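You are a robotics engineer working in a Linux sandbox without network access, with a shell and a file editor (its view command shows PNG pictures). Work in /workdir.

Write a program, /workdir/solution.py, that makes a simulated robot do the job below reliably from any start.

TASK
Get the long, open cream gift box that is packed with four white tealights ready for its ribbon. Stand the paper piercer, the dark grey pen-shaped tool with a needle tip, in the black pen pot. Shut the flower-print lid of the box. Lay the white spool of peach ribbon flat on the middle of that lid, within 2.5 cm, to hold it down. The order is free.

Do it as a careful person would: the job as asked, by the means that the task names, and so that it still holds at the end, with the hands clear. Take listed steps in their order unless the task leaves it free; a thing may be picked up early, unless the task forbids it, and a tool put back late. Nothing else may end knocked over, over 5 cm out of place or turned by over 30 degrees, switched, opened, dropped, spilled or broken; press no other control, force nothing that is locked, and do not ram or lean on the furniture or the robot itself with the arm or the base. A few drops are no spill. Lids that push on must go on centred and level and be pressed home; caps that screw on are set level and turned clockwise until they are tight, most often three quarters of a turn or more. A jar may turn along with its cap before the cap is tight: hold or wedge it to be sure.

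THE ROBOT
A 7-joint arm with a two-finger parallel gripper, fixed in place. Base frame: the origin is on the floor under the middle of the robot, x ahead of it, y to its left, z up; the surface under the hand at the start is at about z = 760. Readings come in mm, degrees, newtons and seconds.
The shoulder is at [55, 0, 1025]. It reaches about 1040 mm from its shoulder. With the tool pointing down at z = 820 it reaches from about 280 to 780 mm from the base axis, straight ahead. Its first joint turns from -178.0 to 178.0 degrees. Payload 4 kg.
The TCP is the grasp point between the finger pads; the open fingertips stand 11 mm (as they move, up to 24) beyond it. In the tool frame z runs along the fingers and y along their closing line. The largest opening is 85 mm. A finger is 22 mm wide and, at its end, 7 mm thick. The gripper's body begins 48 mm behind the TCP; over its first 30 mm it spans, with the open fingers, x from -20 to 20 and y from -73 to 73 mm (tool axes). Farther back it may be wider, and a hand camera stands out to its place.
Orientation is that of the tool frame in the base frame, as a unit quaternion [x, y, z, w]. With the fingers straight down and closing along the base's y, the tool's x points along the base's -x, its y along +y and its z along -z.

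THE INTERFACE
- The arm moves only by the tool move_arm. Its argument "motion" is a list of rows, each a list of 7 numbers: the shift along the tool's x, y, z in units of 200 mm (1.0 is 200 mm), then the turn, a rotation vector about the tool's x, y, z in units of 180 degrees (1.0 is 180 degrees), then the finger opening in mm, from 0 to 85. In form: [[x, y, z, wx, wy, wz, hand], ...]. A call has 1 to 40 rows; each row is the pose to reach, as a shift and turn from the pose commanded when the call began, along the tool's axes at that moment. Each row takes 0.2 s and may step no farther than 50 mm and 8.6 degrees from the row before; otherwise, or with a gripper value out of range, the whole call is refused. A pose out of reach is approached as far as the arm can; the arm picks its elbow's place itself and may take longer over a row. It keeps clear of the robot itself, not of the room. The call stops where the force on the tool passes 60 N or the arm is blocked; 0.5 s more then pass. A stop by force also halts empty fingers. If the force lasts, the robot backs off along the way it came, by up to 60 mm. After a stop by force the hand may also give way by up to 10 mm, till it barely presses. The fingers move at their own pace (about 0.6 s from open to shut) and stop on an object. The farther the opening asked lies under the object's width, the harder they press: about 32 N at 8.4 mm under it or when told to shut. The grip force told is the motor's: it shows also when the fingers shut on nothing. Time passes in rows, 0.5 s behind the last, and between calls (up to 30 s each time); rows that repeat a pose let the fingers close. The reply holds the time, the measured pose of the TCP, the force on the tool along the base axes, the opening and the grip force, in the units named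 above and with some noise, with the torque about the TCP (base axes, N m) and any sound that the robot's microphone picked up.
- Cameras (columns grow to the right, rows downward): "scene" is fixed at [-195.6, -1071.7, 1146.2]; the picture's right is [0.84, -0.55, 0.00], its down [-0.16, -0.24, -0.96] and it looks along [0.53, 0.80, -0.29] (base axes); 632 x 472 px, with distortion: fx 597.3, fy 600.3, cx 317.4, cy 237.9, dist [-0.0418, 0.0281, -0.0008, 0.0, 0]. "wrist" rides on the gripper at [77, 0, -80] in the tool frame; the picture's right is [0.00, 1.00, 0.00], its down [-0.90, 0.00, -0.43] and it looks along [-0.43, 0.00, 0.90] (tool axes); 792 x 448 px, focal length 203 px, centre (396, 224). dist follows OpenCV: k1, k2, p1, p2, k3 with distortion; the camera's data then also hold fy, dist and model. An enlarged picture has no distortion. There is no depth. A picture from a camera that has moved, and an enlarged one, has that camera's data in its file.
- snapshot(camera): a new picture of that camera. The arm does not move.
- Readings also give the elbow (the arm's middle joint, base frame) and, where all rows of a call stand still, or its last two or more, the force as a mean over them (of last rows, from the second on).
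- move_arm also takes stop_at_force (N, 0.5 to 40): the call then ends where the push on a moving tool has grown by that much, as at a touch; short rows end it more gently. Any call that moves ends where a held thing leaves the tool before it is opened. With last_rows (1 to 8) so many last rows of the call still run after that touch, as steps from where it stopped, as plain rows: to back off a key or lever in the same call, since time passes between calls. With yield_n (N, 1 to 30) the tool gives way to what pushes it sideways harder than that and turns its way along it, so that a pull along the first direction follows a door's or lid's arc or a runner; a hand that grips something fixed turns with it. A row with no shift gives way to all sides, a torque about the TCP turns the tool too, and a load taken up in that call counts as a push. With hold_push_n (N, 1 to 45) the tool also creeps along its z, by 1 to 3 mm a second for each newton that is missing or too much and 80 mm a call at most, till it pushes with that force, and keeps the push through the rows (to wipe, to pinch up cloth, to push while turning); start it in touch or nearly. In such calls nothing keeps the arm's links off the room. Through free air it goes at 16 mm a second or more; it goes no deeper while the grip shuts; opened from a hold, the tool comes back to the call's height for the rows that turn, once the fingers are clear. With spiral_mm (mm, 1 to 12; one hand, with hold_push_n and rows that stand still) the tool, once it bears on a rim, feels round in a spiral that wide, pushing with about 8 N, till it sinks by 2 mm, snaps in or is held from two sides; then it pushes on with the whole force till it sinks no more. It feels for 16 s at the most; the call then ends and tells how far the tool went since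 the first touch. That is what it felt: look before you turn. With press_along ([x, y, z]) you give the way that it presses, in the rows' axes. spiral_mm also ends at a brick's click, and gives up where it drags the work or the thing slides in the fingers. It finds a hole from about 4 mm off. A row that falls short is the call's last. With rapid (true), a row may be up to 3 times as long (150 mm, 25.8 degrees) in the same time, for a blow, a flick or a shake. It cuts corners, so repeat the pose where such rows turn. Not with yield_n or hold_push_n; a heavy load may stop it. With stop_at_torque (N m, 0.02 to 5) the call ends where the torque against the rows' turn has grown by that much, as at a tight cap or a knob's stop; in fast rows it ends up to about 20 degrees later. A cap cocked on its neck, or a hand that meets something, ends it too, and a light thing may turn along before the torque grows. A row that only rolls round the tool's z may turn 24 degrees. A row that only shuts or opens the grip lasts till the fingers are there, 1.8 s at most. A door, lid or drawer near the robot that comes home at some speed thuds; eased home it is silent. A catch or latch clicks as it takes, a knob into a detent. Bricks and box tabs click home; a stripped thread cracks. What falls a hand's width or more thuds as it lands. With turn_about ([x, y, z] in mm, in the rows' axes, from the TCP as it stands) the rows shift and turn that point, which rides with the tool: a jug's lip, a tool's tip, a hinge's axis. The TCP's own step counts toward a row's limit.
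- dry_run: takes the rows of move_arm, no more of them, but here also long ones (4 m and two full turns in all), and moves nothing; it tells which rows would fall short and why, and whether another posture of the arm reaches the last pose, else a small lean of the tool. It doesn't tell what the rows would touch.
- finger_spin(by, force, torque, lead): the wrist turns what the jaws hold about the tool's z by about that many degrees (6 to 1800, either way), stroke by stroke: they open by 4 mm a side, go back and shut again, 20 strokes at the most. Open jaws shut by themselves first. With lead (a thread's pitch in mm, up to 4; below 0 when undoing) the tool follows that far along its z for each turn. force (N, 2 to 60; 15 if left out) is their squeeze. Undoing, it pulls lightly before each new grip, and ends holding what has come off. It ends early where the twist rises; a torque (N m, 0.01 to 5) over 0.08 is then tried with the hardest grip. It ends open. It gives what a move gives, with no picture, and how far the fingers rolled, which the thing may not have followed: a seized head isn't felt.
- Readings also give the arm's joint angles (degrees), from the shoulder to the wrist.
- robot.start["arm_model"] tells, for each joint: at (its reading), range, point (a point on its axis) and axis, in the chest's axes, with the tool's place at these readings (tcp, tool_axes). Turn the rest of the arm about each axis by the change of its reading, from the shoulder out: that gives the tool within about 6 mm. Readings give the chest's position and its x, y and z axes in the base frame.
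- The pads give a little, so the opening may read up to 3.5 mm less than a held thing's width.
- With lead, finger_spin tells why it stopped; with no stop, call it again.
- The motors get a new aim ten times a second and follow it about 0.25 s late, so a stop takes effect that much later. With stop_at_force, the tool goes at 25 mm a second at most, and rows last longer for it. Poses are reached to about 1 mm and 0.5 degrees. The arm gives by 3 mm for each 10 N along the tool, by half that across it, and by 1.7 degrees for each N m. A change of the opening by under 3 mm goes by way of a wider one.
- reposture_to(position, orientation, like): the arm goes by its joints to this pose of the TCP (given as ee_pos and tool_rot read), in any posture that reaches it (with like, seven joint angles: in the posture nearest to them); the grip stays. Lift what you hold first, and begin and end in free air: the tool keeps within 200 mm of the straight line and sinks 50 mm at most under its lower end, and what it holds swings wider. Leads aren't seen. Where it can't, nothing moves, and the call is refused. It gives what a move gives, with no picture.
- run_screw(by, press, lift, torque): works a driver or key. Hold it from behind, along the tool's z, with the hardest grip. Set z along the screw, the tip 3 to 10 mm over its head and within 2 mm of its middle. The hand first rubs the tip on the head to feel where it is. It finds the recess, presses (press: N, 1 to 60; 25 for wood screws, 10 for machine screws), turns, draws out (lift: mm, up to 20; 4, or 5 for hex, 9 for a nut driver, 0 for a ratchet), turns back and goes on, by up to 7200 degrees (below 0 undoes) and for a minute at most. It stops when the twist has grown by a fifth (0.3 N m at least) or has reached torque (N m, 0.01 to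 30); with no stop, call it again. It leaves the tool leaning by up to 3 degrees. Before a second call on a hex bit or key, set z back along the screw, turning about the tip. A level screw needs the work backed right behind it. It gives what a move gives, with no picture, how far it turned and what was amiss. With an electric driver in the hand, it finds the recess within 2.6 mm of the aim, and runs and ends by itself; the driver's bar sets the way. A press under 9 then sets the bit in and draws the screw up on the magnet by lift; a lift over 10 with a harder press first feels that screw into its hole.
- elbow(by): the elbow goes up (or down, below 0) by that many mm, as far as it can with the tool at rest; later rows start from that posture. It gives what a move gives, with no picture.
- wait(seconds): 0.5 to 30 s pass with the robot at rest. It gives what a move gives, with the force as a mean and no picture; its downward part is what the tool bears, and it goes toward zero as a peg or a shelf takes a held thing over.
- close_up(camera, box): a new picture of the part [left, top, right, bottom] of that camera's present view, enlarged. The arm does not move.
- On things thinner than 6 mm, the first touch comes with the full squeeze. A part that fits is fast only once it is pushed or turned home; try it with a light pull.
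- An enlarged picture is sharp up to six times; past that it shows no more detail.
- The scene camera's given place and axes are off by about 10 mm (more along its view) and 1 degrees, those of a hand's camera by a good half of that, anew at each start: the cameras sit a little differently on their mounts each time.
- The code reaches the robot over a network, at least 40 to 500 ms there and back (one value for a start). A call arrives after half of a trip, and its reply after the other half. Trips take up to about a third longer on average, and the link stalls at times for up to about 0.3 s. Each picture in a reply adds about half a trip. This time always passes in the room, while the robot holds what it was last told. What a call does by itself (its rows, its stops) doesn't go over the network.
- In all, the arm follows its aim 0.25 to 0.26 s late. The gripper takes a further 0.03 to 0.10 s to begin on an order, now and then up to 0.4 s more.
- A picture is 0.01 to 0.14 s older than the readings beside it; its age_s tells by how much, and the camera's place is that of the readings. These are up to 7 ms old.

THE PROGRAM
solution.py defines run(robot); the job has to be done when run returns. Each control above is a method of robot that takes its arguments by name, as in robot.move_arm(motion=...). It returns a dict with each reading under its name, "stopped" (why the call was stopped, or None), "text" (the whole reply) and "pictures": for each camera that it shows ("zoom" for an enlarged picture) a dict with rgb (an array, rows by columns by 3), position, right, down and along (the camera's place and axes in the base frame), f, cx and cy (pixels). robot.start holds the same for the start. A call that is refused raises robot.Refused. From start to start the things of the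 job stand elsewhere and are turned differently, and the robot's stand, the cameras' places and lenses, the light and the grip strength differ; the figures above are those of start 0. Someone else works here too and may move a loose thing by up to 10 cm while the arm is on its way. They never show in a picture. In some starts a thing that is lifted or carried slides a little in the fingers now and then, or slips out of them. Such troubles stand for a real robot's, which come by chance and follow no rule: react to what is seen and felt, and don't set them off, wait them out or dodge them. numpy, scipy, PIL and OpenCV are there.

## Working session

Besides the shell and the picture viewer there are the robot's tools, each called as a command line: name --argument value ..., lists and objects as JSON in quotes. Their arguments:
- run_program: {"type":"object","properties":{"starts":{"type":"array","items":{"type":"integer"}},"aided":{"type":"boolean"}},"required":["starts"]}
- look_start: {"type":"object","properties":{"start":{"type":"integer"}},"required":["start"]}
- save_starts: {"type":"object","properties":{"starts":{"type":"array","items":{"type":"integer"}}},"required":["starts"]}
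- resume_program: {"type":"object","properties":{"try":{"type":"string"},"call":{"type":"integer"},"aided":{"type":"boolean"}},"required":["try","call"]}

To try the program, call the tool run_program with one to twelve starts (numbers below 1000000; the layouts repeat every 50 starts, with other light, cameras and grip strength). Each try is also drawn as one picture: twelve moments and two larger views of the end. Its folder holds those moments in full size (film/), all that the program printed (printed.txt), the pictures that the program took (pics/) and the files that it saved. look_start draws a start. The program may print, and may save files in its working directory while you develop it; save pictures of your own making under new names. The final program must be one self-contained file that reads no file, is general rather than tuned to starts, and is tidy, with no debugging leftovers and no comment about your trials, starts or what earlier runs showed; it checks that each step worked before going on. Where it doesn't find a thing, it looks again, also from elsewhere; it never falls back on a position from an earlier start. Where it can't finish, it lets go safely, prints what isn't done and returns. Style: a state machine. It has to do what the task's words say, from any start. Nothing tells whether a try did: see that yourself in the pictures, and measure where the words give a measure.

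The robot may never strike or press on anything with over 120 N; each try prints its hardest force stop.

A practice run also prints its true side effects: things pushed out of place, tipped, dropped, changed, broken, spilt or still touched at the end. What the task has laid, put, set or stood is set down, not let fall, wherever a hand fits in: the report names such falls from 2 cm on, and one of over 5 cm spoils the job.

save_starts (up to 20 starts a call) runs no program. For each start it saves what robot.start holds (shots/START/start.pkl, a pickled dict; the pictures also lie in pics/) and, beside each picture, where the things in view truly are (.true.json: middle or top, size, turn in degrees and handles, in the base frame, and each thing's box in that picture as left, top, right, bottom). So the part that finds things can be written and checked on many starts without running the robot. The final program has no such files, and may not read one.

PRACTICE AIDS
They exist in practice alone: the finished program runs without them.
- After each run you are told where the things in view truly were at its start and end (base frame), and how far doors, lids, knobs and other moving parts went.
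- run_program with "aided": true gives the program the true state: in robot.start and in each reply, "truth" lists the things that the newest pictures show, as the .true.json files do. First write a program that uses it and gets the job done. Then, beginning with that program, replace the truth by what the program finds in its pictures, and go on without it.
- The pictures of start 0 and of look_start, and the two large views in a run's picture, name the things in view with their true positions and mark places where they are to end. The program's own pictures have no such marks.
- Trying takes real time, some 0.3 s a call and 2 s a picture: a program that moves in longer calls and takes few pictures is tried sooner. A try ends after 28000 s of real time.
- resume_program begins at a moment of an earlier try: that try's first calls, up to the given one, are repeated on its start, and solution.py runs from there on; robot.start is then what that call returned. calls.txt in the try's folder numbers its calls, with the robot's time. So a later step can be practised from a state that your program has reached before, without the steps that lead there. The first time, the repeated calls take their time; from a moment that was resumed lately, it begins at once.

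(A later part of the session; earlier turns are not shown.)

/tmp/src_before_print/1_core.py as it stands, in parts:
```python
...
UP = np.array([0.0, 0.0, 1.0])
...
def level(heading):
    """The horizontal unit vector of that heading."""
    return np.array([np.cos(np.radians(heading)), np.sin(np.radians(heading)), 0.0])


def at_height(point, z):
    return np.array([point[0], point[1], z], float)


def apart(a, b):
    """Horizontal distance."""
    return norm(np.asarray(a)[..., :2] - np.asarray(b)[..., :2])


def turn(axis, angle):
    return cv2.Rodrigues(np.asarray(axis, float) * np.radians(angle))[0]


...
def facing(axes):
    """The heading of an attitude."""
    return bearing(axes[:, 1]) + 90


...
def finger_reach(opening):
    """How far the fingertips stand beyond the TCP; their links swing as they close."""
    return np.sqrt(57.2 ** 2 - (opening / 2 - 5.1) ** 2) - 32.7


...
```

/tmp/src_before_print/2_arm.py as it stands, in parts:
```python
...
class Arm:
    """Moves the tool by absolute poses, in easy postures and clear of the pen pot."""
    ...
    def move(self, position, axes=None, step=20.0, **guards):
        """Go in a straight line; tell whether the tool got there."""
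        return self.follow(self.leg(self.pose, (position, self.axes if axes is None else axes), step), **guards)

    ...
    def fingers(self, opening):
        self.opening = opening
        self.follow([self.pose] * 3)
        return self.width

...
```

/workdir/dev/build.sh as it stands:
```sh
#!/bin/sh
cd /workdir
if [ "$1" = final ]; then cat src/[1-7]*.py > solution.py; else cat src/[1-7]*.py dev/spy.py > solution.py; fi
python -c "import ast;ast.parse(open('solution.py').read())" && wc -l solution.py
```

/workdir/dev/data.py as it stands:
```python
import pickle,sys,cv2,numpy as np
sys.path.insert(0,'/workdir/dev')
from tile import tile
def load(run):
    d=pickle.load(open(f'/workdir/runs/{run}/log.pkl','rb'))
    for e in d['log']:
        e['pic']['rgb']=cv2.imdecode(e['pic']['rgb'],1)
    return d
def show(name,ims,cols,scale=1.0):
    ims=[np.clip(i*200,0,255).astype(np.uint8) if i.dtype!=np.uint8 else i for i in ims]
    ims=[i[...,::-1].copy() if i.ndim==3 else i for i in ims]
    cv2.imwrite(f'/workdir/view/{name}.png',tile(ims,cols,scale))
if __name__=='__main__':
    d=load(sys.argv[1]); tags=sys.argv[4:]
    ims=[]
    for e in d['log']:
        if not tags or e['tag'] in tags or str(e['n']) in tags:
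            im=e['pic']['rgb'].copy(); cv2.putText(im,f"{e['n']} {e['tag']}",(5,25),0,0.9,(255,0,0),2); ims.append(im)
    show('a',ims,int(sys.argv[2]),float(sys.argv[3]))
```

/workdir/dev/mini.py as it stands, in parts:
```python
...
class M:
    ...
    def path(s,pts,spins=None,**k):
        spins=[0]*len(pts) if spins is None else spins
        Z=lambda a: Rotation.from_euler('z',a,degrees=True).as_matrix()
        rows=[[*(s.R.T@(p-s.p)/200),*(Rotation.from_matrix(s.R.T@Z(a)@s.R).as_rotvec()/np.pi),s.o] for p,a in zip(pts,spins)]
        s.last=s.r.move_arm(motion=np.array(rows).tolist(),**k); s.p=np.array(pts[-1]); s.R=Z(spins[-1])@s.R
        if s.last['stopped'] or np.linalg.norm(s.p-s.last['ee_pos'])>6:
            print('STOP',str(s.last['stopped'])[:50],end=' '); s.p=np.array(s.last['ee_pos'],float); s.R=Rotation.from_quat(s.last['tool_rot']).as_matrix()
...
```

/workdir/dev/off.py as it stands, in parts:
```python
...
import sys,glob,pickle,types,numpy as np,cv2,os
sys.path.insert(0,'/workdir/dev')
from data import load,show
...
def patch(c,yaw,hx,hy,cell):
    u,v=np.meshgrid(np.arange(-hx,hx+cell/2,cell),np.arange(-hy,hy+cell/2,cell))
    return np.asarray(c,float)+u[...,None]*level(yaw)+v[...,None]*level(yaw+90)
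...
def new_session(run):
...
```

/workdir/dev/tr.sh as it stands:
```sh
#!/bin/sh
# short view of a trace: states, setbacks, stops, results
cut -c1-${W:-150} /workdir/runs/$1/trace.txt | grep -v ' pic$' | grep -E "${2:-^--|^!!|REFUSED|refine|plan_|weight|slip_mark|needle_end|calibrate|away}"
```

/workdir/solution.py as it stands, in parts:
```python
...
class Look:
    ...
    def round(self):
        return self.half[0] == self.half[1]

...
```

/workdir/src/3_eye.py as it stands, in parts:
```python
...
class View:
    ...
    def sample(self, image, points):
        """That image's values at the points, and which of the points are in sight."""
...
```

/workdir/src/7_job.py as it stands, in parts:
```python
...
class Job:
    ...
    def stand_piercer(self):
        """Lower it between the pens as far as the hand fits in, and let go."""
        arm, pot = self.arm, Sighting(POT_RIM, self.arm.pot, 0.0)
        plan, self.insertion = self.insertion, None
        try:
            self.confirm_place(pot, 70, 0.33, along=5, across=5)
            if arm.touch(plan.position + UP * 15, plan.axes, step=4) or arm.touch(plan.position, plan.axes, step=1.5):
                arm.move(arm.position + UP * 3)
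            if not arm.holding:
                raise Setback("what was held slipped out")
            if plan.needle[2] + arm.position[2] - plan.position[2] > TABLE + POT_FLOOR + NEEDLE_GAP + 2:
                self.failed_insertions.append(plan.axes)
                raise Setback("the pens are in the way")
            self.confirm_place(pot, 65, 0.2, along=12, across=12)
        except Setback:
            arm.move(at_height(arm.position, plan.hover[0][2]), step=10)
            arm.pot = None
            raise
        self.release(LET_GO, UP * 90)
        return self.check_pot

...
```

View /workdir/view/a.png

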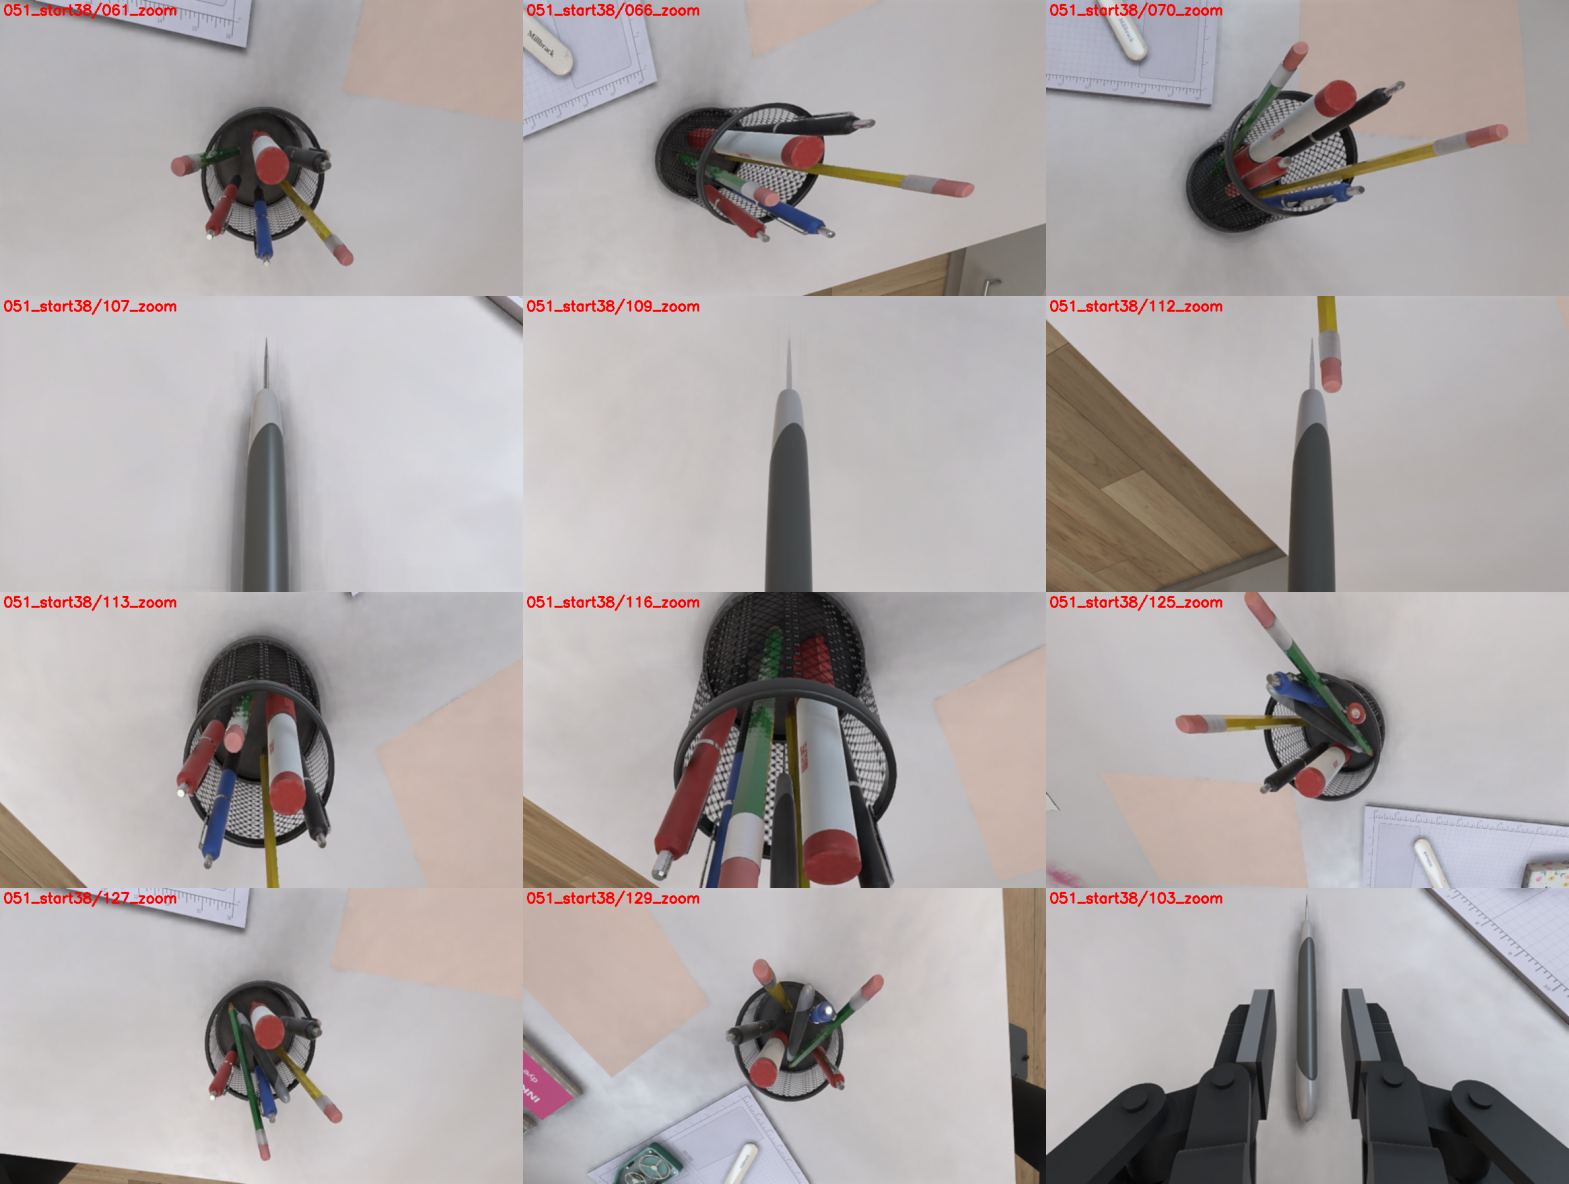

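```bash
cd /workdir && cp solution.py dev/final_051.py && sh dev/build.sh && python - <<'E'
import glob,re,numpy as np
for f in sorted(glob.glob('runs/04[5-9]_*/trace.txt')+glob.glob('runs/050_*/trace.txt')):
    run=f.split('/')[1]; t=open(f).read()
    m=re.findall(r'plan_insertions \[<tilt (\d+) needle \[(.*?)\] lean (\d+) head (\S+) room (\S+)>',t)
    pot=re.findall(r'refine <pen pot/pot_rim \[(.*?)\].*\n\s+plan_insertions',t)
    if not m: continue
    tilt,n,lean,h,room=m[-1]; n=np.array(eval(n)); p=np.array(eval(pot[-1])); h=float(h); d=n[:2]-p[:2]
    u=np.array([np.cos(np.radians(h)),np.sin(np.radians(h))])
    print(run,'tilt',tilt,'lean',lean,'gap',n[2]-764,'toward %.0f side %.0f'%(-d@u,d@[-u[1],u[0]]),'room',room,'head',h)
E
```

```text
1911 solution.py
045_start52 tilt 50 lean 0 gap 41.0 toward -7 side -2 room 6.6 head 80.0
045_start53 tilt 50 lean 3 gap 41.0 toward 12 side -3 room 7.3 head 80.0
045_start54 tilt 60 lean 3 gap 41.0 toward 9 side 5 room 7.3 head 60.0
045_start55 tilt 60 lean 6 gap 37.0 toward 6 side 1 room 7.0 head -20.0
045_start56 tilt 60 lean 6 gap 41.0 toward 10 side 3 room 7.1 head -20.0
045_start57 tilt 60 lean 6 gap 37.0 toward 6 side 6 room 7.1 head 180.0
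045_start58 tilt 60 lean 6 gap 41.0 toward 8 side -1 room 7.2 head 220.0
045_start59 tilt 60 lean 3 gap 37.0 toward -8 side 8 room 7.5 head 170.0
045_start60 tilt 60 lean 3 gap 41.0 toward 11 side -1 room 6.6 head 120.0
045_start63 tilt 60 lean 6 gap 37.0 toward 6 side 0 room 7.0 head 180.0
046_start61 tilt 60 lean 3 gap 41.0 toward 14 side -0 room 6.9 head 150.0
046_start62 tilt 60 lean 3 gap 37.0 toward 10 side 5 room 7.1 head -10.0
046_start64 tilt 60 lean 3 gap 41.0 toward 13 side -4 room 7.2 head 190.0
046_start65 tilt 60 lean 3 gap 37.0 toward 10 side 7 room 7.1 head 20.0
046_start66 tilt 60 lean 6 gap 41.0 toward 13 side 1 room 7.5 head 30.0
046_start67 tilt 60 lean 6 gap 41.0 toward 12 side -6 room 7.5 head 200.0
046_start68 tilt 50 lean 3 gap 41.0 toward 12 side -3 room 7.3 head 180.0
046_start69 tilt 60 lean 6 gap 37.0 toward 14 side -1 room 7.5 head 150.0
046_start70 tilt 60 lean 3 gap 41.0 toward 15 side -2 room 7.1 head 170.0
047_start113 tilt 60 lean 3 gap 37.0 toward 15 side -2 room 7.1 head 210.0
047_start64 tilt 60 lean 3 gap 41.0 toward 12 side -3 room 7.4 head 190.0
047_start71 tilt 60 lean 3 gap 41.0 toward 13 side 1 room 7.1 head 50.0
047_start72 tilt 60 lean 3 gap 41.0 toward 13 side 4 room 7.5 head 80.0
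047_start73 tilt 60 lean 3 gap 41.0 toward 12 side -2 room 8.3 head 80.0
047_start74 tilt 60 lean 6 gap 41.0 toward 12 side -0 room 6.4 head 90.0
047_start75 tilt 60 lean 3 gap 41.0 toward 14 side -2 room 7.9 head 170.0
047_start76 tilt 60 lean 3 gap 41.0 toward 15 side 3 room 7.7 head 10.0
047_start77 tilt 60 lean 6 gap 41.0 toward 7 side 7 room 7.2 head -10.0
047_start78 tilt 60 lean 3 gap 41.0 toward 15 side 1 room 6.9 head 40.0
049_start100 tilt 60 lean 3 gap 41.0 toward 13 side 1 room 7.9 head 210.0
049_start101 tilt 60 lean 3 gap 41.0 toward 12 side 1 room 6.9 head 170.0
049_start102 tilt 60 lean 3 gap 41.0 toward 2 side -13 room 7.3 head 110.0
049_start103 tilt 60 lean 3 gap 41.0 toward 13 side 1 room 7.0 head 70.0
049_start105 tilt 60 lean 3 gap 41.0 toward 11 side -10 room 6.8 head 190.0
049_start107 tilt 60 lean 3 gap 41.0 toward 15 side 3 room 7.0 head 190.0
049_start109 tilt 60 lean 6 gap 41.0 toward 13 side 2 room 7.5 head 70.0
049_start121 tilt 60 lean 6 gap 41.0 toward 6 side -7 room 7.0 head 60.0
049_start123 tilt 60 lean 3 gap 41.0 toward 12 side -2 room 7.3 head 80.0
049_start79 tilt 60 lean 3 gap 41.0 toward 12 side -1 room 7.5 head 250.0
050_start104 tilt 60 lean 3 gap 41.0 toward 15 side 1 room 7.1 head 150.0
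050_start106 tilt 60 lean 6 gap 37.0 toward 10 side 2 room 6.9 head -20.0
050_start108 tilt 60 lean 6 gap 41.0 toward 9 side 2 room 7.2 head 210.0
050_start155 tilt 60 lean 3 gap 37.0 toward 12 side 1 room 7.1 head -10.0
050_start157 tilt 60 lean 3 gap 41.0 toward 15 side 2 room 7.0 head 190.0
050_start159 tilt 60 lean 6 gap 41.0 toward 13 side 1 room 6.8 head 70.0
```

run_program --starts '[38,88]'

```text
start 38: the program ran to its end; ended at 476 s after 230 calls; force stops 0; side effects: none; picture: runs/052_start38/film.png
truly, at the start (base frame, mm): paper piercer middle [682.0, -266.0, 770.0], turned -64.0 degrees; pen pot top [455.0, -538.0, 764.0], turned -169.0 degrees; flowered gift box lid middle [617.0, -207.0, 806.0], turned to 110.0 degrees (shut 0.0, open 135.0); peach ribbon spool middle [781.0, -180.0, 771.0], turned -8.0 degrees; pencil middle [465.0, -508.0, 849.0], turned -107.0 degrees; pen middle [435.0, -517.0, 835.0], turned -49.0 degrees; pen middle [427.0, -542.0, 835.0], turned 13.0 degrees; pencil middle [444.0, -568.0, 849.0], turned 72.0 degrees; marker pen middle [472.0, -537.0, 831.0], turned -63.0 degrees; pen middle [473.0, -560.0, 835.0], turned 127.0 degrees; pen pot middle [455.0, -538.0, 809.0], turned -169.0 degrees; tealight middle [602.0, -268.0, 773.0], turned 111.0 degrees; tealight middle [595.0, -231.0, 773.0], turned 44.0 degrees; bone folder middle [629.0, -407.0, 768.0], turned -148.0 degrees; flowered gift box middle [591.0, -212.0, 774.0], turned -79.0 degrees; tealight middle [587.0, -193.0, 773.0], turned -23.0 degrees
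truly, at the end (base frame, mm): paper piercer middle [435.0, -557.0, 830.0], turned -158.0 degrees; pen pot top [455.0, -538.0, 764.0], turned -169.0 degrees; flowered gift box lid middle [589.0, -213.0, 784.0], turned to -0.0 degrees (shut 0.0, open 135.0); peach ribbon spool middle [592.0, -212.0, 791.0], turned -68.0 degrees; ribbon middle [590.0, -213.0, 791.0], its own corners [[558.0, -210.0, 796.0], [558.0, -210.0, 787.0], [584.0, -248.0, 787.0], [584.0, -248.0, 796.0]], 15% lying open; flowered gift box middle [591.0, -212.0, 774.0], turned -79.0 degrees; grid pad middle [670.0, -298.0, 762.0], turned -90.0 degrees; pencil middle [465.0, -508.0, 849.0], turned -107.0 degrees; bone folder middle [629.0, -407.0, 768.0], turned -148.0 degrees; pen middle [435.0, -517.0, 834.0], turned -50.0 degrees; chipboard tag middle [565.0, 100.0, 761.0], turned -82.0 degrees; bead pot lid middle [760.0, -43.0, 784.0], turned -90.0 degrees; finished gift middle [746.0, -342.0, 782.0], turned -132.0 degrees; bead pot middle [763.0, -43.0, 773.0], turned -90.0 degrees; marker pen middle [472.0, -537.0, 831.0], turned -63.0 degrees; pen middle [427.0, -542.0, 835.0], turned 13.0 degrees
truly, parts that move: flowered gift box lid turns from 0 (shut) to 135 (open) degrees: 110 at the start, -0 to 110 on the way, -0 at the end; green gift box lid turns from 0 (shut) to 135 (open) degrees: -0 at the start, -0 to -0 on the way, -0 at the end
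While standing the piercer in the pot: the fingers missed the piercer.
While standing the piercer in the pot: the piercer does not lie ready.
While standing the piercer in the pot: what was held slipped out.
While standing the piercer in the pot: what was held slipped out.
While standing the piercer in the pot: what was held slipped out.
The box is ready for its ribbon.

start 88: the program ran to its end; ended at 275 s after 137 calls; force stops 0; side effects: none; picture: runs/052_start88/film.png
truly, at the start (base frame, mm): paper piercer middle [682.0, -266.0, 770.0], turned -64.0 degrees; pen pot top [455.0, -538.0, 764.0], turned -169.0 degrees; flowered gift box lid middle [617.0, -207.0, 806.0], turned to 110.0 degrees (shut 0.0, open 135.0); peach ribbon spool middle [781.0, -180.0, 771.0], turned -8.0 degrees; pen middle [435.0, -517.0, 835.0], turned -49.0 degrees; pen middle [427.0, -542.0, 835.0], turned 13.0 degrees; pencil middle [465.0, -508.0, 849.0], turned -107.0 degrees; pencil middle [444.0, -568.0, 849.0], turned 72.0 degrees; marker pen middle [472.0, -537.0, 831.0], turned -63.0 degrees; pen middle [473.0, -560.0, 835.0], turned 127.0 degrees; pen pot middle [455.0, -538.0, 809.0], turned -169.0 degrees
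truly, at the end (base frame, mm): paper piercer middle [450.0, -538.0, 819.0], turned -133.0 degrees; pen pot top [455.0, -538.0, 764.0], turned -169.0 degrees; flowered gift box lid middle [589.0, -213.0, 784.0], turned to -0.0 degrees (shut 0.0, open 135.0); peach ribbon spool middle [593.0, -213.0, 791.0], turned -67.0 degrees; ribbon middle [591.0, -214.0, 791.0], its own corners [[558.0, -212.0, 796.0], [558.0, -212.0, 787.0], [585.0, -250.0, 787.0], [585.0, -250.0, 796.0]], 13% lying open; flowered gift box middle [591.0, -212.0, 774.0], turned -79.0 degrees; pencil middle [464.0, -507.0, 850.0], turned -110.0 degrees; grid pad middle [670.0, -298.0, 762.0], turned -90.0 degrees; pen middle [435.0, -517.0, 835.0], turned -50.0 degrees; bone folder middle [629.0, -407.0, 768.0], turned -148.0 degrees; marker pen middle [472.0, -537.0, 831.0], turned -63.0 degrees; pen middle [427.0, -542.0, 835.0], turned 13.0 degrees; pen middle [473.0, -560.0, 835.0], turned 127.0 degrees; pencil middle [444.0, -568.0, 849.0], turned 72.0 degrees; pen pot middle [455.0, -538.0, 809.0], turned -169.0 degrees; finished gift middle [746.0, -342.0, 782.0], turned -132.0 degrees
truly, parts that move: flowered gift box lid turns from 0 (shut) to 135 (open) degrees: 110 at the start, -0 to 110 on the way, -0 at the end; green gift box lid turns from 0 (shut) to 135 (open) degrees: -0 at the start, -0 to -0 on the way, -0 at the end
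The box is ready for its ribbon.
```

```bash
cd /workdir && cat > /tmp/pots.py <<'E'
import sys,re
sys.path.insert(0,'/workdir/dev')
from off import *
ims=[]
for f in sorted(sum([glob.glob(f'/workdir/runs/{p}_*/trace.txt') for p in sys.argv[1:]],[])):
    run=f.split('/')[-2]; t=open(f).read()
    m=re.findall(r'plan_insertions \[<tilt (\d+) needle \[(.*?)\] lean (\d+) head (\S+) room (\S+)>',t)
    pot=re.findall(r'refine <pen pot/pot_rim \[(.*?)\].*\n\s+plan_insertions',t)
    if not m: continue
    d,arm,eye,views=new_session(run); vs=views('check_pot')[-3:]
    if not vs: continue
    tilt,n,lean,h,room=m[-1]; n=np.array(eval(n)); p=at_height(eval(pot[-1]),760); h=float(h)
    v=min(vs,key=lambda v:apart(v.place,p))
    pts=patch(p+UP*98,h+180,62,62,0.62)[::-1]
    col,_=v.sample(v.colour,pts); im=np.clip(col*260,0,255).astype(np.uint8).copy()
    cv2.putText(im,run.replace('_start','/')+f' l{lean} t{-(n-p)@level(h):.0f}',(3,14),0,0.5,(255,0,0),1); ims.append(im)
show('a',ims,8)
E
OMP_NUM_THREADS=1 python /tmp/pots.py '04[5679]' 050 052; sh dev/tr.sh 052_start88 | grep -A1 -B1 plan_insertions | cut -c1-300; awk '/-- stand_piercer/,/-- check_pot/' runs/052_start88/trace.txt | cut -c1-200
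```

```text
      refine <pen pot/pot_rim [455.5, -539.1, 761.2] h0.0 L0.47> 0.1s
      plan_insertions [<tilt 60 needle [447.0, -551.0, 805.0] lean 3 head 50 room 6.8> <tilt 60 needle [450.0, -548.0, 805.0] lean 6 head 60 room 6.7>
-- find_piercer 
-- stand_piercer 
92 pic
      refine <pen pot/pot_rim [454.9, -539.4, 760.0] h0.0 L0.59> 0.0s
93 move 32 t 195.1 [452.6, -542.8, 946.1] F [-0.6, 0.1, 0.3] w 10.3 [-49, 56, -22, 45, 45, 85, 81] 
94 move 10 t 197.7 [454.9, -541.6, 932.9] F [0.0, 0.2, 0.0] w 10.3 [-49, 56, -22, 46, 45, 84, 80] 
95 pic
      refine <pen pot/pot_rim [455.3, -539.0, 760.0] h0.0 L0.42> 0.0s
96 move 3 t 199.2 [454.8, -541.7, 932.8] F [-0.1, -0.6, 0.2] w 15.4 [-49, 56, -22, 46, 45, 84, 80] 
97 move 13 t 202.3 [454.0, -542.6, 1023.3] F [-0.8, -0.1, 0.1] w 15.4 [-47, 55, -21, 32, 44, 96, 89] 
-- check_pot 
```

View /workdir/view/a.png

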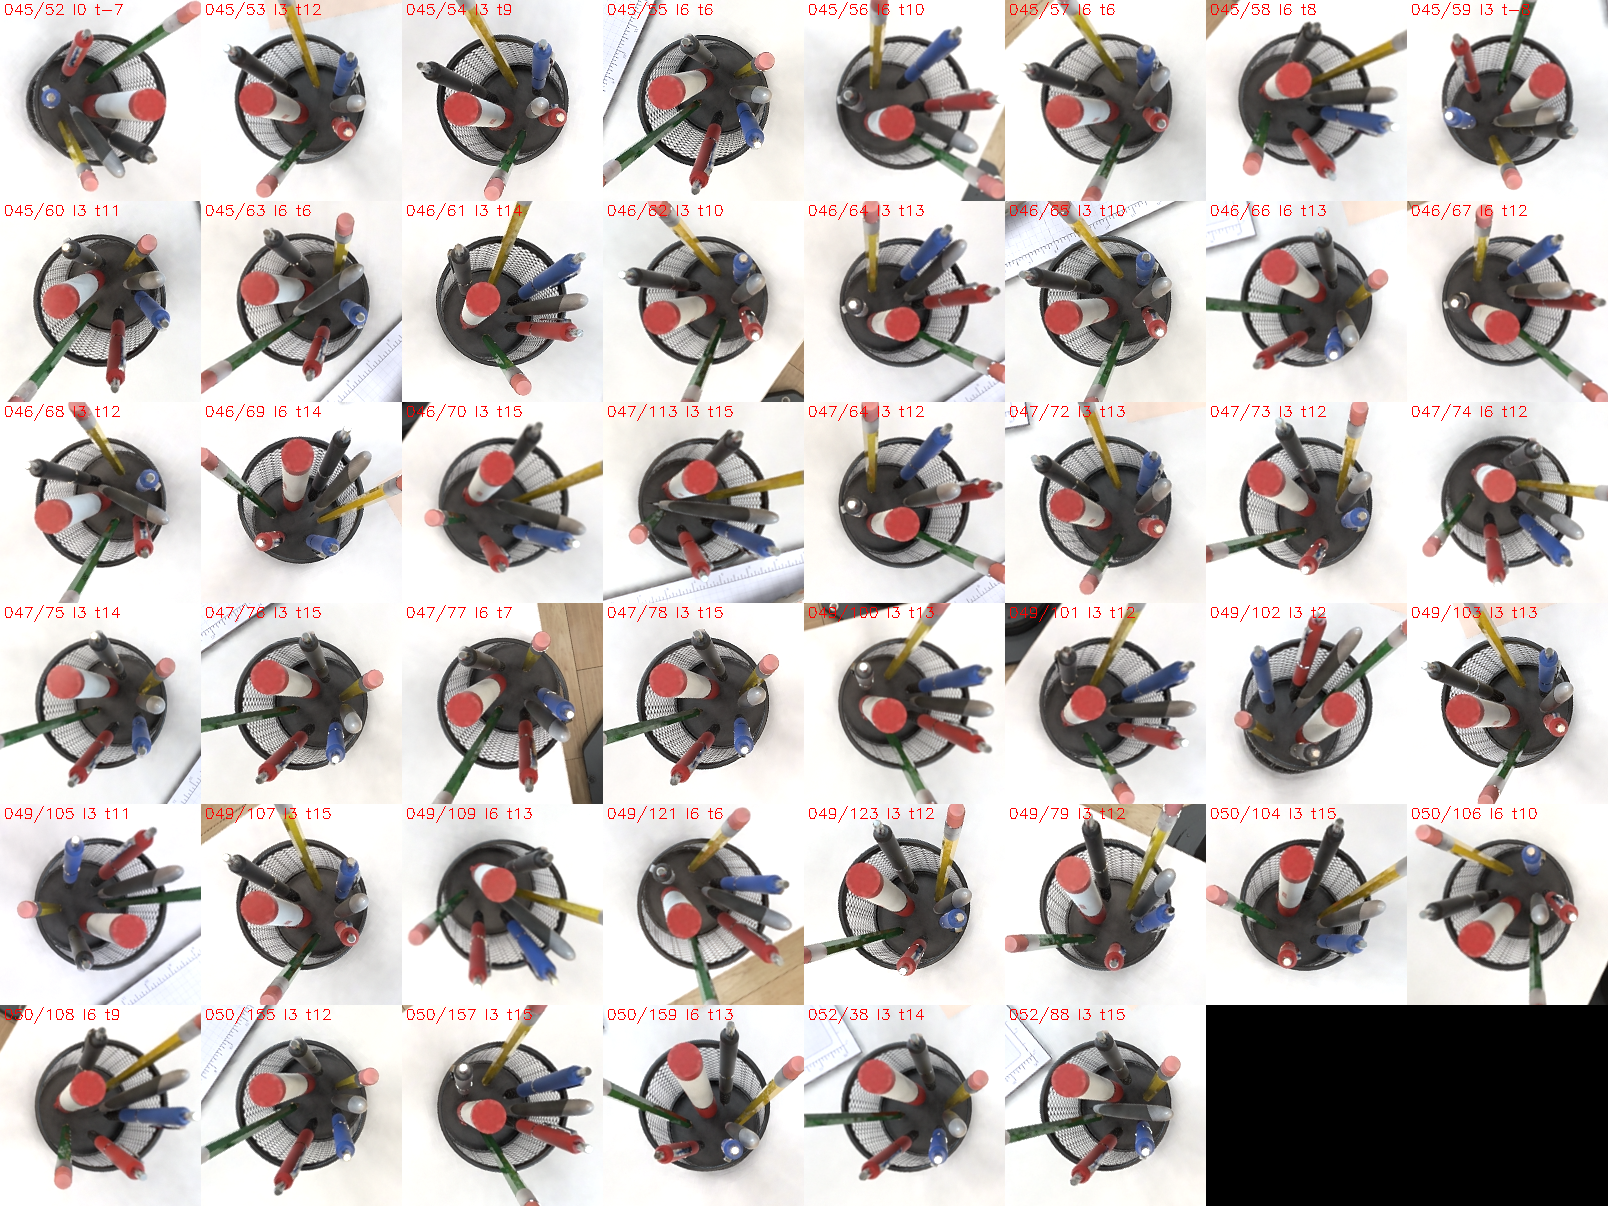

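```bash
cd /workdir && cat dev/prep.py; cat > dev/drop.py <<'E'
import sys
# usage: drop.py toward side down dlean [opening] [dside-lean]
a=[float(x) for x in sys.argv[1:]]+[15,0][len(sys.argv)-5:]
src=open('/workdir/src/1_core.py').read()+open('/workdir/src/2_arm.py').read()
src+=f'''
def run(robot):
    toward,side,down,dlean,opening,roll={a}
    arm=Arm(robot); arm.opening=0
    along=np.array([0.5,0,0.866]); point=np.array([-11.0,0,finger_reach(10)])+np.cross([0,1.0,0],along)*4.5+111*along
    needle=arm.position+arm.axes@point; h=facing(arm.axes)
    axes=turn(level(h),roll)@arm.axes@turn([0,1,0],dlean)
    goal=needle-level(h)*toward+level(h+90)*side-UP*down
    print('needle',needle.round(1),'->',goal.round(1),'dir',(arm.axes@along).round(3),(axes@along).round(3),'head',round(h))
    arm.move(goal-axes@point,axes,step=2)
    arm.fingers(opening); arm.move(arm.position+UP*90,step=7)
'''
open('/workdir/solution.py','w').write(src)
E
python dev/drop.py 0 0 0 0; sed -n 93,98p runs/052_start88/calls.txt
```

```text
"""prep.py RUN 'statements': dev build + a hook that restores what that run knew"""
import sys,os,re,pickle
os.system('sh /workdir/dev/build.sh')
run=sys.argv[1]; d=pickle.load(open(f'/workdir/runs/{run}/log.pkl','rb')); sh,tw=d['log'][-1]['seat']
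t=open(f'/workdir/runs/{run}/trace.txt').read()
pad=max(re.findall(r'refine <paper pad/pad (\[.*?\]) h(\S+) L(\S+)>',t),key=lambda m:float(m[2]))
box=max(re.findall(r'refine <gift box/shut_box (\[.*?\]) h(\S+) L(\S+)>',t),key=lambda m:float(m[2]))
open('/workdir/solution.py','a').write(f'''
def prepare(job):
    job.eye.shift,job.eye.twist,job.eye.doubt=np.array({sh.tolist()}),np.array({tw.tolist()}),0.04
    job.scout.pad=Sighting(PAD,np.array({pad[0]}),{pad[1]},0.7)
    job.box=Sighting(SHUT_BOX,at_height({box[0]},765),{box[1]},0.7)
    job.done={{SURVEY,LID}}
    job.scout.survey()
    {sys.argv[2]}
''')
93 195.1 s move_arm
94 197.7 s move_arm
95 197.7 s close_up
96 199.2 s move_arm
97 202.3 s move_arm
98 210.2 s move_arm
```

resume_program --try "052_start88" --call 94

```text
start 88: the program ran to its end; ended at 203 s after 3 calls; force stops 0; side effects: none; picture: runs/053_start88/film.png
truly, at the start (base frame, mm): paper piercer middle [682.0, -266.0, 770.0], turned -64.0 degrees; pen pot top [455.0, -538.0, 764.0], turned -169.0 degrees; flowered gift box lid middle [617.0, -207.0, 806.0], turned to 110.0 degrees (shut 0.0, open 135.0); peach ribbon spool middle [781.0, -180.0, 771.0], turned -8.0 degrees; pen middle [435.0, -517.0, 835.0], turned -49.0 degrees; pen middle [427.0, -542.0, 835.0], turned 13.0 degrees; pencil middle [465.0, -508.0, 849.0], turned -107.0 degrees; pencil middle [444.0, -568.0, 849.0], turned 72.0 degrees; marker pen middle [472.0, -537.0, 831.0], turned -63.0 degrees; pen middle [473.0, -560.0, 835.0], turned 127.0 degrees; pen pot middle [455.0, -538.0, 809.0], turned -169.0 degrees
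truly, at the end (base frame, mm): paper piercer middle [436.0, -554.0, 829.0], turned -153.0 degrees; pen pot top [455.0, -538.0, 764.0], turned -169.0 degrees; flowered gift box lid middle [589.0, -213.0, 784.0], turned to -0.0 degrees (shut 0.0, open 135.0); peach ribbon spool middle [781.0, -180.0, 771.0], turned -8.0 degrees; pencil middle [444.0, -568.0, 849.0], turned 72.0 degrees; pencil middle [465.0, -508.0, 849.0], turned -107.0 degrees; pen middle [473.0, -560.0, 835.0], turned 127.0 degrees; pen middle [427.0, -542.0, 835.0], turned 13.0 degrees; pen middle [435.0, -517.0, 835.0], turned -49.0 degrees; marker pen middle [472.0, -537.0, 831.0], turned -63.0 degrees; pen pot middle [455.0, -538.0, 809.0], turned -169.0 degrees; bone folder middle [629.0, -407.0, 768.0], turned -148.0 degrees; peach paper sheet middle [595.0, -700.0, 760.0], its own corners [[517.0, -598.0, 761.0], [525.0, -808.0, 760.0], [672.0, -802.0, 760.0], [665.0, -593.0, 760.0]], 100% lying open; tape runner middle [735.0, -478.0, 773.0], turned 6.0 degrees; ink pad lid middle [740.0, -640.0, 773.0], turned -90.0 degrees; ink pad middle [740.0, -640.0, 767.0], turned -90.0 degrees
truly, parts that move: flowered gift box lid turns from 0 (shut) to 135 (open) degrees: 110 at the start, -0 to 110 on the way, -0 at the end; green gift box lid turns from 0 (shut) to 135 (open) degrees: -0 at the start, -0 to -0 on the way, -0 at the end
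needle [ 448.1 -549.8  805.5] -> [ 448.1 -549.8  805.5] dir [ 0.033  0.038 -0.999] [ 0.033  0.038 -0.999] head 50
```

```bash
cd /workdir && python - <<'E'
s=open('dev/drop.py').read()
s=s.replace("    arm=Arm(robot); arm.opening=0\n","    import os; rng=np.random.default_rng(int.from_bytes(os.urandom(4),'big')); toward+=rng.uniform(-.7,.7); side+=rng.uniform(-.7,.7); down+=rng.uniform(-.7,.7)\n    arm=Arm(robot); arm.opening=0\n")
s=s.replace("print('needle',needle.round(1),'->',goal.round(1),'dir',(arm.axes@along).round(3),(axes@along).round(3),'head',round(h))","print(np.round([toward,side,down],1))")
open('dev/drop.py','w').write(s)
E
python dev/drop.py 0 0 0 0
```

```text
(no output)
```

resume_program --try "052_start88" --call 94

```text
start 88: the program ran to its end; ended at 203 s after 3 calls; force stops 0; side effects: none; picture: runs/054_start88/film.png
truly, at the start (base frame, mm): paper piercer middle [682.0, -266.0, 770.0], turned -64.0 degrees; pen pot top [455.0, -538.0, 764.0], turned -169.0 degrees; flowered gift box lid middle [617.0, -207.0, 806.0], turned to 110.0 degrees (shut 0.0, open 135.0); peach ribbon spool middle [781.0, -180.0, 771.0], turned -8.0 degrees; pen middle [435.0, -517.0, 835.0], turned -49.0 degrees; pen middle [427.0, -542.0, 835.0], turned 13.0 degrees; pencil middle [465.0, -508.0, 849.0], turned -107.0 degrees; pencil middle [444.0, -568.0, 849.0], turned 72.0 degrees; marker pen middle [472.0, -537.0, 831.0], turned -63.0 degrees; pen middle [473.0, -560.0, 835.0], turned 127.0 degrees; pen pot middle [455.0, -538.0, 809.0], turned -169.0 degrees
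truly, at the end (base frame, mm): paper piercer middle [440.0, -554.0, 828.0], turned -138.0 degrees; pen pot top [455.0, -538.0, 764.0], turned -169.0 degrees; flowered gift box lid middle [589.0, -213.0, 784.0], turned to -0.0 degrees (shut 0.0, open 135.0); peach ribbon spool middle [781.0, -180.0, 771.0], turned -8.0 degrees; pencil middle [444.0, -568.0, 849.0], turned 72.0 degrees; pencil middle [465.0, -508.0, 849.0], turned -107.0 degrees; pen middle [473.0, -560.0, 835.0], turned 127.0 degrees; pen middle [427.0, -542.0, 835.0], turned 13.0 degrees; pen middle [435.0, -517.0, 835.0], turned -49.0 degrees; marker pen middle [472.0, -537.0, 831.0], turned -63.0 degrees; pen pot middle [455.0, -538.0, 809.0], turned -169.0 degrees; bone folder middle [629.0, -407.0, 768.0], turned -148.0 degrees; peach paper sheet middle [595.0, -700.0, 760.0], its own corners [[517.0, -598.0, 761.0], [525.0, -808.0, 760.0], [672.0, -802.0, 760.0], [665.0, -593.0, 760.0]], 100% lying open; tape runner middle [735.0, -478.0, 773.0], turned 6.0 degrees; ink pad lid middle [740.0, -640.0, 773.0], turned -90.0 degrees; ink pad middle [740.0, -640.0, 767.0], turned -90.0 degrees
truly, parts that move: flowered gift box lid turns from 0 (shut) to 135 (open) degrees: 110 at the start, -0 to 110 on the way, -0 at the end
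[ 0.4 -0.5  0.5]
```

resume_program --try "052_start88" --call 94

```text
start 88: the program ran to its end; ended at 203 s after 3 calls; force stops 0; side effects: none; picture: runs/055_start88/film.png
truly, at the start (base frame, mm): paper piercer middle [682.0, -266.0, 770.0], turned -64.0 degrees; pen pot top [455.0, -538.0, 764.0], turned -169.0 degrees; flowered gift box lid middle [617.0, -207.0, 806.0], turned to 110.0 degrees (shut 0.0, open 135.0); peach ribbon spool middle [781.0, -180.0, 771.0], turned -8.0 degrees; pen middle [435.0, -517.0, 835.0], turned -49.0 degrees; pen middle [427.0, -542.0, 835.0], turned 13.0 degrees; pencil middle [465.0, -508.0, 849.0], turned -107.0 degrees; pencil middle [444.0, -568.0, 849.0], turned 72.0 degrees; marker pen middle [472.0, -537.0, 831.0], turned -63.0 degrees; pen middle [473.0, -560.0, 835.0], turned 127.0 degrees; pen pot middle [455.0, -538.0, 809.0], turned -169.0 degrees
truly, at the end (base frame, mm): paper piercer middle [436.0, -554.0, 829.0], turned -150.0 degrees; pen pot top [455.0, -538.0, 764.0], turned -169.0 degrees; flowered gift box lid middle [589.0, -213.0, 784.0], turned to -0.0 degrees (shut 0.0, open 135.0); peach ribbon spool middle [781.0, -180.0, 771.0], turned -8.0 degrees; pencil middle [444.0, -568.0, 849.0], turned 72.0 degrees; pencil middle [465.0, -508.0, 849.0], turned -107.0 degrees; pen middle [473.0, -560.0, 835.0], turned 127.0 degrees; pen middle [427.0, -542.0, 835.0], turned 13.0 degrees; pen middle [435.0, -517.0, 835.0], turned -49.0 degrees; marker pen middle [472.0, -537.0, 831.0], turned -63.0 degrees; pen pot middle [455.0, -538.0, 809.0], turned -169.0 degrees; bone folder middle [629.0, -407.0, 768.0], turned -148.0 degrees; peach paper sheet middle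 [595.0, -700.0, 760.0], its own corners [[517.0, -598.0, 761.0], [525.0, -808.0, 760.0], [672.0, -802.0, 760.0], [665.0, -593.0, 760.0]], 100% lying open; tape runner middle [735.0, -478.0, 773.0], turned 6.0 degrees; ink pad lid middle [740.0, -640.0, 773.0], turned -90.0 degrees; ink pad middle [740.0, -640.0, 767.0], turned -90.0 degrees
truly, parts that move: flowered gift box lid turns from 0 (shut) to 135 (open) degrees: 110 at the start, -0 to 110 on the way, -0 at the end
[-0.5  0.2  0.2]
```

resume_program --try "052_start88" --call 94

```text
start 88: the program ran to its end; ended at 203 s after 3 calls; force stops 0; side effects: none; picture: runs/056_start88/film.png
truly, at the start (base frame, mm): paper piercer middle [682.0, -266.0, 770.0], turned -64.0 degrees; pen pot top [455.0, -538.0, 764.0], turned -169.0 degrees; flowered gift box lid middle [617.0, -207.0, 806.0], turned to 110.0 degrees (shut 0.0, open 135.0); peach ribbon spool middle [781.0, -180.0, 771.0], turned -8.0 degrees; pen middle [435.0, -517.0, 835.0], turned -49.0 degrees; pen middle [427.0, -542.0, 835.0], turned 13.0 degrees; pencil middle [465.0, -508.0, 849.0], turned -107.0 degrees; pencil middle [444.0, -568.0, 849.0], turned 72.0 degrees; marker pen middle [472.0, -537.0, 831.0], turned -63.0 degrees; pen middle [473.0, -560.0, 835.0], turned 127.0 degrees; pen pot middle [455.0, -538.0, 809.0], turned -169.0 degrees
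truly, at the end (base frame, mm): paper piercer middle [435.0, -554.0, 829.0], turned -153.0 degrees; pen pot top [455.0, -538.0, 764.0], turned -169.0 degrees; flowered gift box lid middle [589.0, -213.0, 784.0], turned to -0.0 degrees (shut 0.0, open 135.0); peach ribbon spool middle [781.0, -180.0, 771.0], turned -8.0 degrees; pencil middle [444.0, -568.0, 849.0], turned 71.0 degrees; pencil middle [465.0, -508.0, 849.0], turned -107.0 degrees; pen middle [473.0, -560.0, 835.0], turned 127.0 degrees; pen middle [427.0, -542.0, 835.0], turned 13.0 degrees; pen middle [435.0, -517.0, 835.0], turned -49.0 degrees; marker pen middle [472.0, -537.0, 831.0], turned -63.0 degrees; pen pot middle [455.0, -538.0, 809.0], turned -169.0 degrees; bone folder middle [629.0, -407.0, 768.0], turned -148.0 degrees; peach paper sheet middle [595.0, -700.0, 760.0], its own corners [[517.0, -598.0, 761.0], [525.0, -808.0, 760.0], [672.0, -802.0, 760.0], [665.0, -593.0, 760.0]], 100% lying open; tape runner middle [735.0, -478.0, 773.0], turned 6.0 degrees; ink pad lid middle [740.0, -640.0, 773.0], turned -90.0 degrees; ink pad middle [740.0, -640.0, 767.0], turned -90.0 degrees
truly, parts that move: flowered gift box lid turns from 0 (shut) to 135 (open) degrees: 110 at the start, -0 to 110 on the way, -0 at the end
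[ 0.5  0.4 -0.6]
```

resume_program --try "052_start88" --call 94

```text
start 88: the program ran to its end; ended at 203 s after 3 calls; force stops 0; side effects: none; picture: runs/057_start88/film.png
truly, at the start (base frame, mm): paper piercer middle [682.0, -266.0, 770.0], turned -64.0 degrees; pen pot top [455.0, -538.0, 764.0], turned -169.0 degrees; flowered gift box lid middle [617.0, -207.0, 806.0], turned to 110.0 degrees (shut 0.0, open 135.0); peach ribbon spool middle [781.0, -180.0, 771.0], turned -8.0 degrees; pen middle [435.0, -517.0, 835.0], turned -49.0 degrees; pen middle [427.0, -542.0, 835.0], turned 13.0 degrees; pencil middle [465.0, -508.0, 849.0], turned -107.0 degrees; pencil middle [444.0, -568.0, 849.0], turned 72.0 degrees; marker pen middle [472.0, -537.0, 831.0], turned -63.0 degrees; pen middle [473.0, -560.0, 835.0], turned 127.0 degrees; pen pot middle [455.0, -538.0, 809.0], turned -169.0 degrees
truly, at the end (base frame, mm): paper piercer middle [436.0, -554.0, 829.0], turned -153.0 degrees; pen pot top [455.0, -538.0, 764.0], turned -169.0 degrees; flowered gift box lid middle [589.0, -213.0, 784.0], turned to -0.0 degrees (shut 0.0, open 135.0); peach ribbon spool middle [781.0, -180.0, 771.0], turned -8.0 degrees; pencil middle [444.0, -568.0, 849.0], turned 72.0 degrees; pencil middle [465.0, -508.0, 849.0], turned -107.0 degrees; pen middle [473.0, -560.0, 835.0], turned 127.0 degrees; pen middle [427.0, -542.0, 835.0], turned 13.0 degrees; pen middle [435.0, -517.0, 835.0], turned -49.0 degrees; marker pen middle [472.0, -537.0, 831.0], turned -63.0 degrees; pen pot middle [455.0, -538.0, 809.0], turned -169.0 degrees; bone folder middle [629.0, -407.0, 768.0], turned -148.0 degrees; peach paper sheet middle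 [595.0, -700.0, 760.0], its own corners [[517.0, -598.0, 761.0], [525.0, -808.0, 760.0], [672.0, -802.0, 760.0], [665.0, -593.0, 760.0]], 100% lying open; tape runner middle [735.0, -478.0, 773.0], turned 6.0 degrees; ink pad lid middle [740.0, -640.0, 773.0], turned -90.0 degrees; ink pad middle [740.0, -640.0, 767.0], turned -90.0 degrees
truly, parts that move: flowered gift box lid turns from 0 (shut) to 135 (open) degrees: 110 at the start, -0 to 110 on the way, -0 at the end
[ 0.  -0.4  0.6]
```

resume_program --try "052_start88" --call 94

```text
start 88: the program ran to its end; ended at 203 s after 3 calls; force stops 0; side effects: none; picture: runs/058_start88/film.png
truly, at the start (base frame, mm): paper piercer middle [682.0, -266.0, 770.0], turned -64.0 degrees; pen pot top [455.0, -538.0, 764.0], turned -169.0 degrees; flowered gift box lid middle [617.0, -207.0, 806.0], turned to 110.0 degrees (shut 0.0, open 135.0); peach ribbon spool middle [781.0, -180.0, 771.0], turned -8.0 degrees; pen middle [435.0, -517.0, 835.0], turned -49.0 degrees; pen middle [427.0, -542.0, 835.0], turned 13.0 degrees; pencil middle [465.0, -508.0, 849.0], turned -107.0 degrees; pencil middle [444.0, -568.0, 849.0], turned 72.0 degrees; marker pen middle [472.0, -537.0, 831.0], turned -63.0 degrees; pen middle [473.0, -560.0, 835.0], turned 127.0 degrees; pen pot middle [455.0, -538.0, 809.0], turned -169.0 degrees
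truly, at the end (base frame, mm): paper piercer middle [436.0, -554.0, 829.0], turned -151.0 degrees; pen pot top [455.0, -538.0, 764.0], turned -169.0 degrees; flowered gift box lid middle [589.0, -213.0, 784.0], turned to -0.0 degrees (shut 0.0, open 135.0); peach ribbon spool middle [781.0, -180.0, 771.0], turned -8.0 degrees; pencil middle [444.0, -568.0, 849.0], turned 72.0 degrees; pencil middle [465.0, -508.0, 849.0], turned -107.0 degrees; pen middle [473.0, -560.0, 835.0], turned 127.0 degrees; pen middle [427.0, -542.0, 835.0], turned 13.0 degrees; pen middle [435.0, -517.0, 835.0], turned -49.0 degrees; marker pen middle [472.0, -537.0, 831.0], turned -63.0 degrees; pen pot middle [455.0, -538.0, 809.0], turned -169.0 degrees; bone folder middle [629.0, -407.0, 768.0], turned -148.0 degrees; peach paper sheet middle [595.0, -700.0, 760.0], its own corners [[517.0, -598.0, 761.0], [525.0, -808.0, 760.0], [672.0, -802.0, 760.0], [665.0, -593.0, 760.0]], 100% lying open; tape runner middle [735.0, -478.0, 773.0], turned 6.0 degrees; ink pad lid middle [740.0, -640.0, 773.0], turned -90.0 degrees; ink pad middle [740.0, -640.0, 767.0], turned -90.0 degrees
truly, parts that move: flowered gift box lid turns from 0 (shut) to 135 (open) degrees: 110 at the start, -0 to 110 on the way, -0 at the end
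[ 0.1 -0.   0.2]
```

resume_program --try "052_start88" --call 94

```text
start 88: the program ran to its end; ended at 203 s after 3 calls; force stops 0; side effects: none; picture: runs/059_start88/film.png
truly, at the start (base frame, mm): paper piercer middle [682.0, -266.0, 770.0], turned -64.0 degrees; pen pot top [455.0, -538.0, 764.0], turned -169.0 degrees; flowered gift box lid middle [617.0, -207.0, 806.0], turned to 110.0 degrees (shut 0.0, open 135.0); peach ribbon spool middle [781.0, -180.0, 771.0], turned -8.0 degrees; pen middle [435.0, -517.0, 835.0], turned -49.0 degrees; pen middle [427.0, -542.0, 835.0], turned 13.0 degrees; pencil middle [465.0, -508.0, 849.0], turned -107.0 degrees; pencil middle [444.0, -568.0, 849.0], turned 72.0 degrees; marker pen middle [472.0, -537.0, 831.0], turned -63.0 degrees; pen middle [473.0, -560.0, 835.0], turned 127.0 degrees; pen pot middle [455.0, -538.0, 809.0], turned -169.0 degrees
truly, at the end (base frame, mm): paper piercer middle [436.0, -555.0, 829.0], turned -148.0 degrees; pen pot top [455.0, -538.0, 764.0], turned -169.0 degrees; flowered gift box lid middle [589.0, -213.0, 784.0], turned to -0.0 degrees (shut 0.0, open 135.0); peach ribbon spool middle [781.0, -180.0, 771.0], turned -8.0 degrees; pencil middle [444.0, -568.0, 849.0], turned 72.0 degrees; pencil middle [465.0, -508.0, 849.0], turned -107.0 degrees; pen middle [473.0, -560.0, 835.0], turned 127.0 degrees; pen middle [427.0, -542.0, 835.0], turned 13.0 degrees; pen middle [435.0, -517.0, 835.0], turned -49.0 degrees; marker pen middle [472.0, -537.0, 831.0], turned -63.0 degrees; pen pot middle [455.0, -538.0, 809.0], turned -169.0 degrees; bone folder middle [629.0, -407.0, 768.0], turned -148.0 degrees; peach paper sheet middle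 [595.0, -700.0, 760.0], its own corners [[517.0, -598.0, 761.0], [525.0, -808.0, 760.0], [672.0, -802.0, 760.0], [665.0, -593.0, 760.0]], 100% lying open; tape runner middle [735.0, -478.0, 773.0], turned 6.0 degrees; ink pad lid middle [740.0, -640.0, 773.0], turned -90.0 degrees; ink pad middle [740.0, -640.0, 767.0], turned -90.0 degrees
truly, parts that move: flowered gift box lid turns from 0 (shut) to 135 (open) degrees: 110 at the start, -0 to 110 on the way, -0 at the end
[0.2 0.  0.1]
```

```bash
cd /workdir && cat src/1_core.py src/2_arm.py > solution.py && cat >> solution.py <<'E'

def run(robot):
    import os,time; rng=np.random.default_rng(int.from_bytes(os.urandom(4),'big')); t=rng.uniform(0.1,0.6); time.sleep(t); print(round(t,2))
    arm=Arm(robot); arm.opening=0
    arm.fingers(15); arm.move(arm.position+UP*90,step=7)
E
```

```text
(no output)
```

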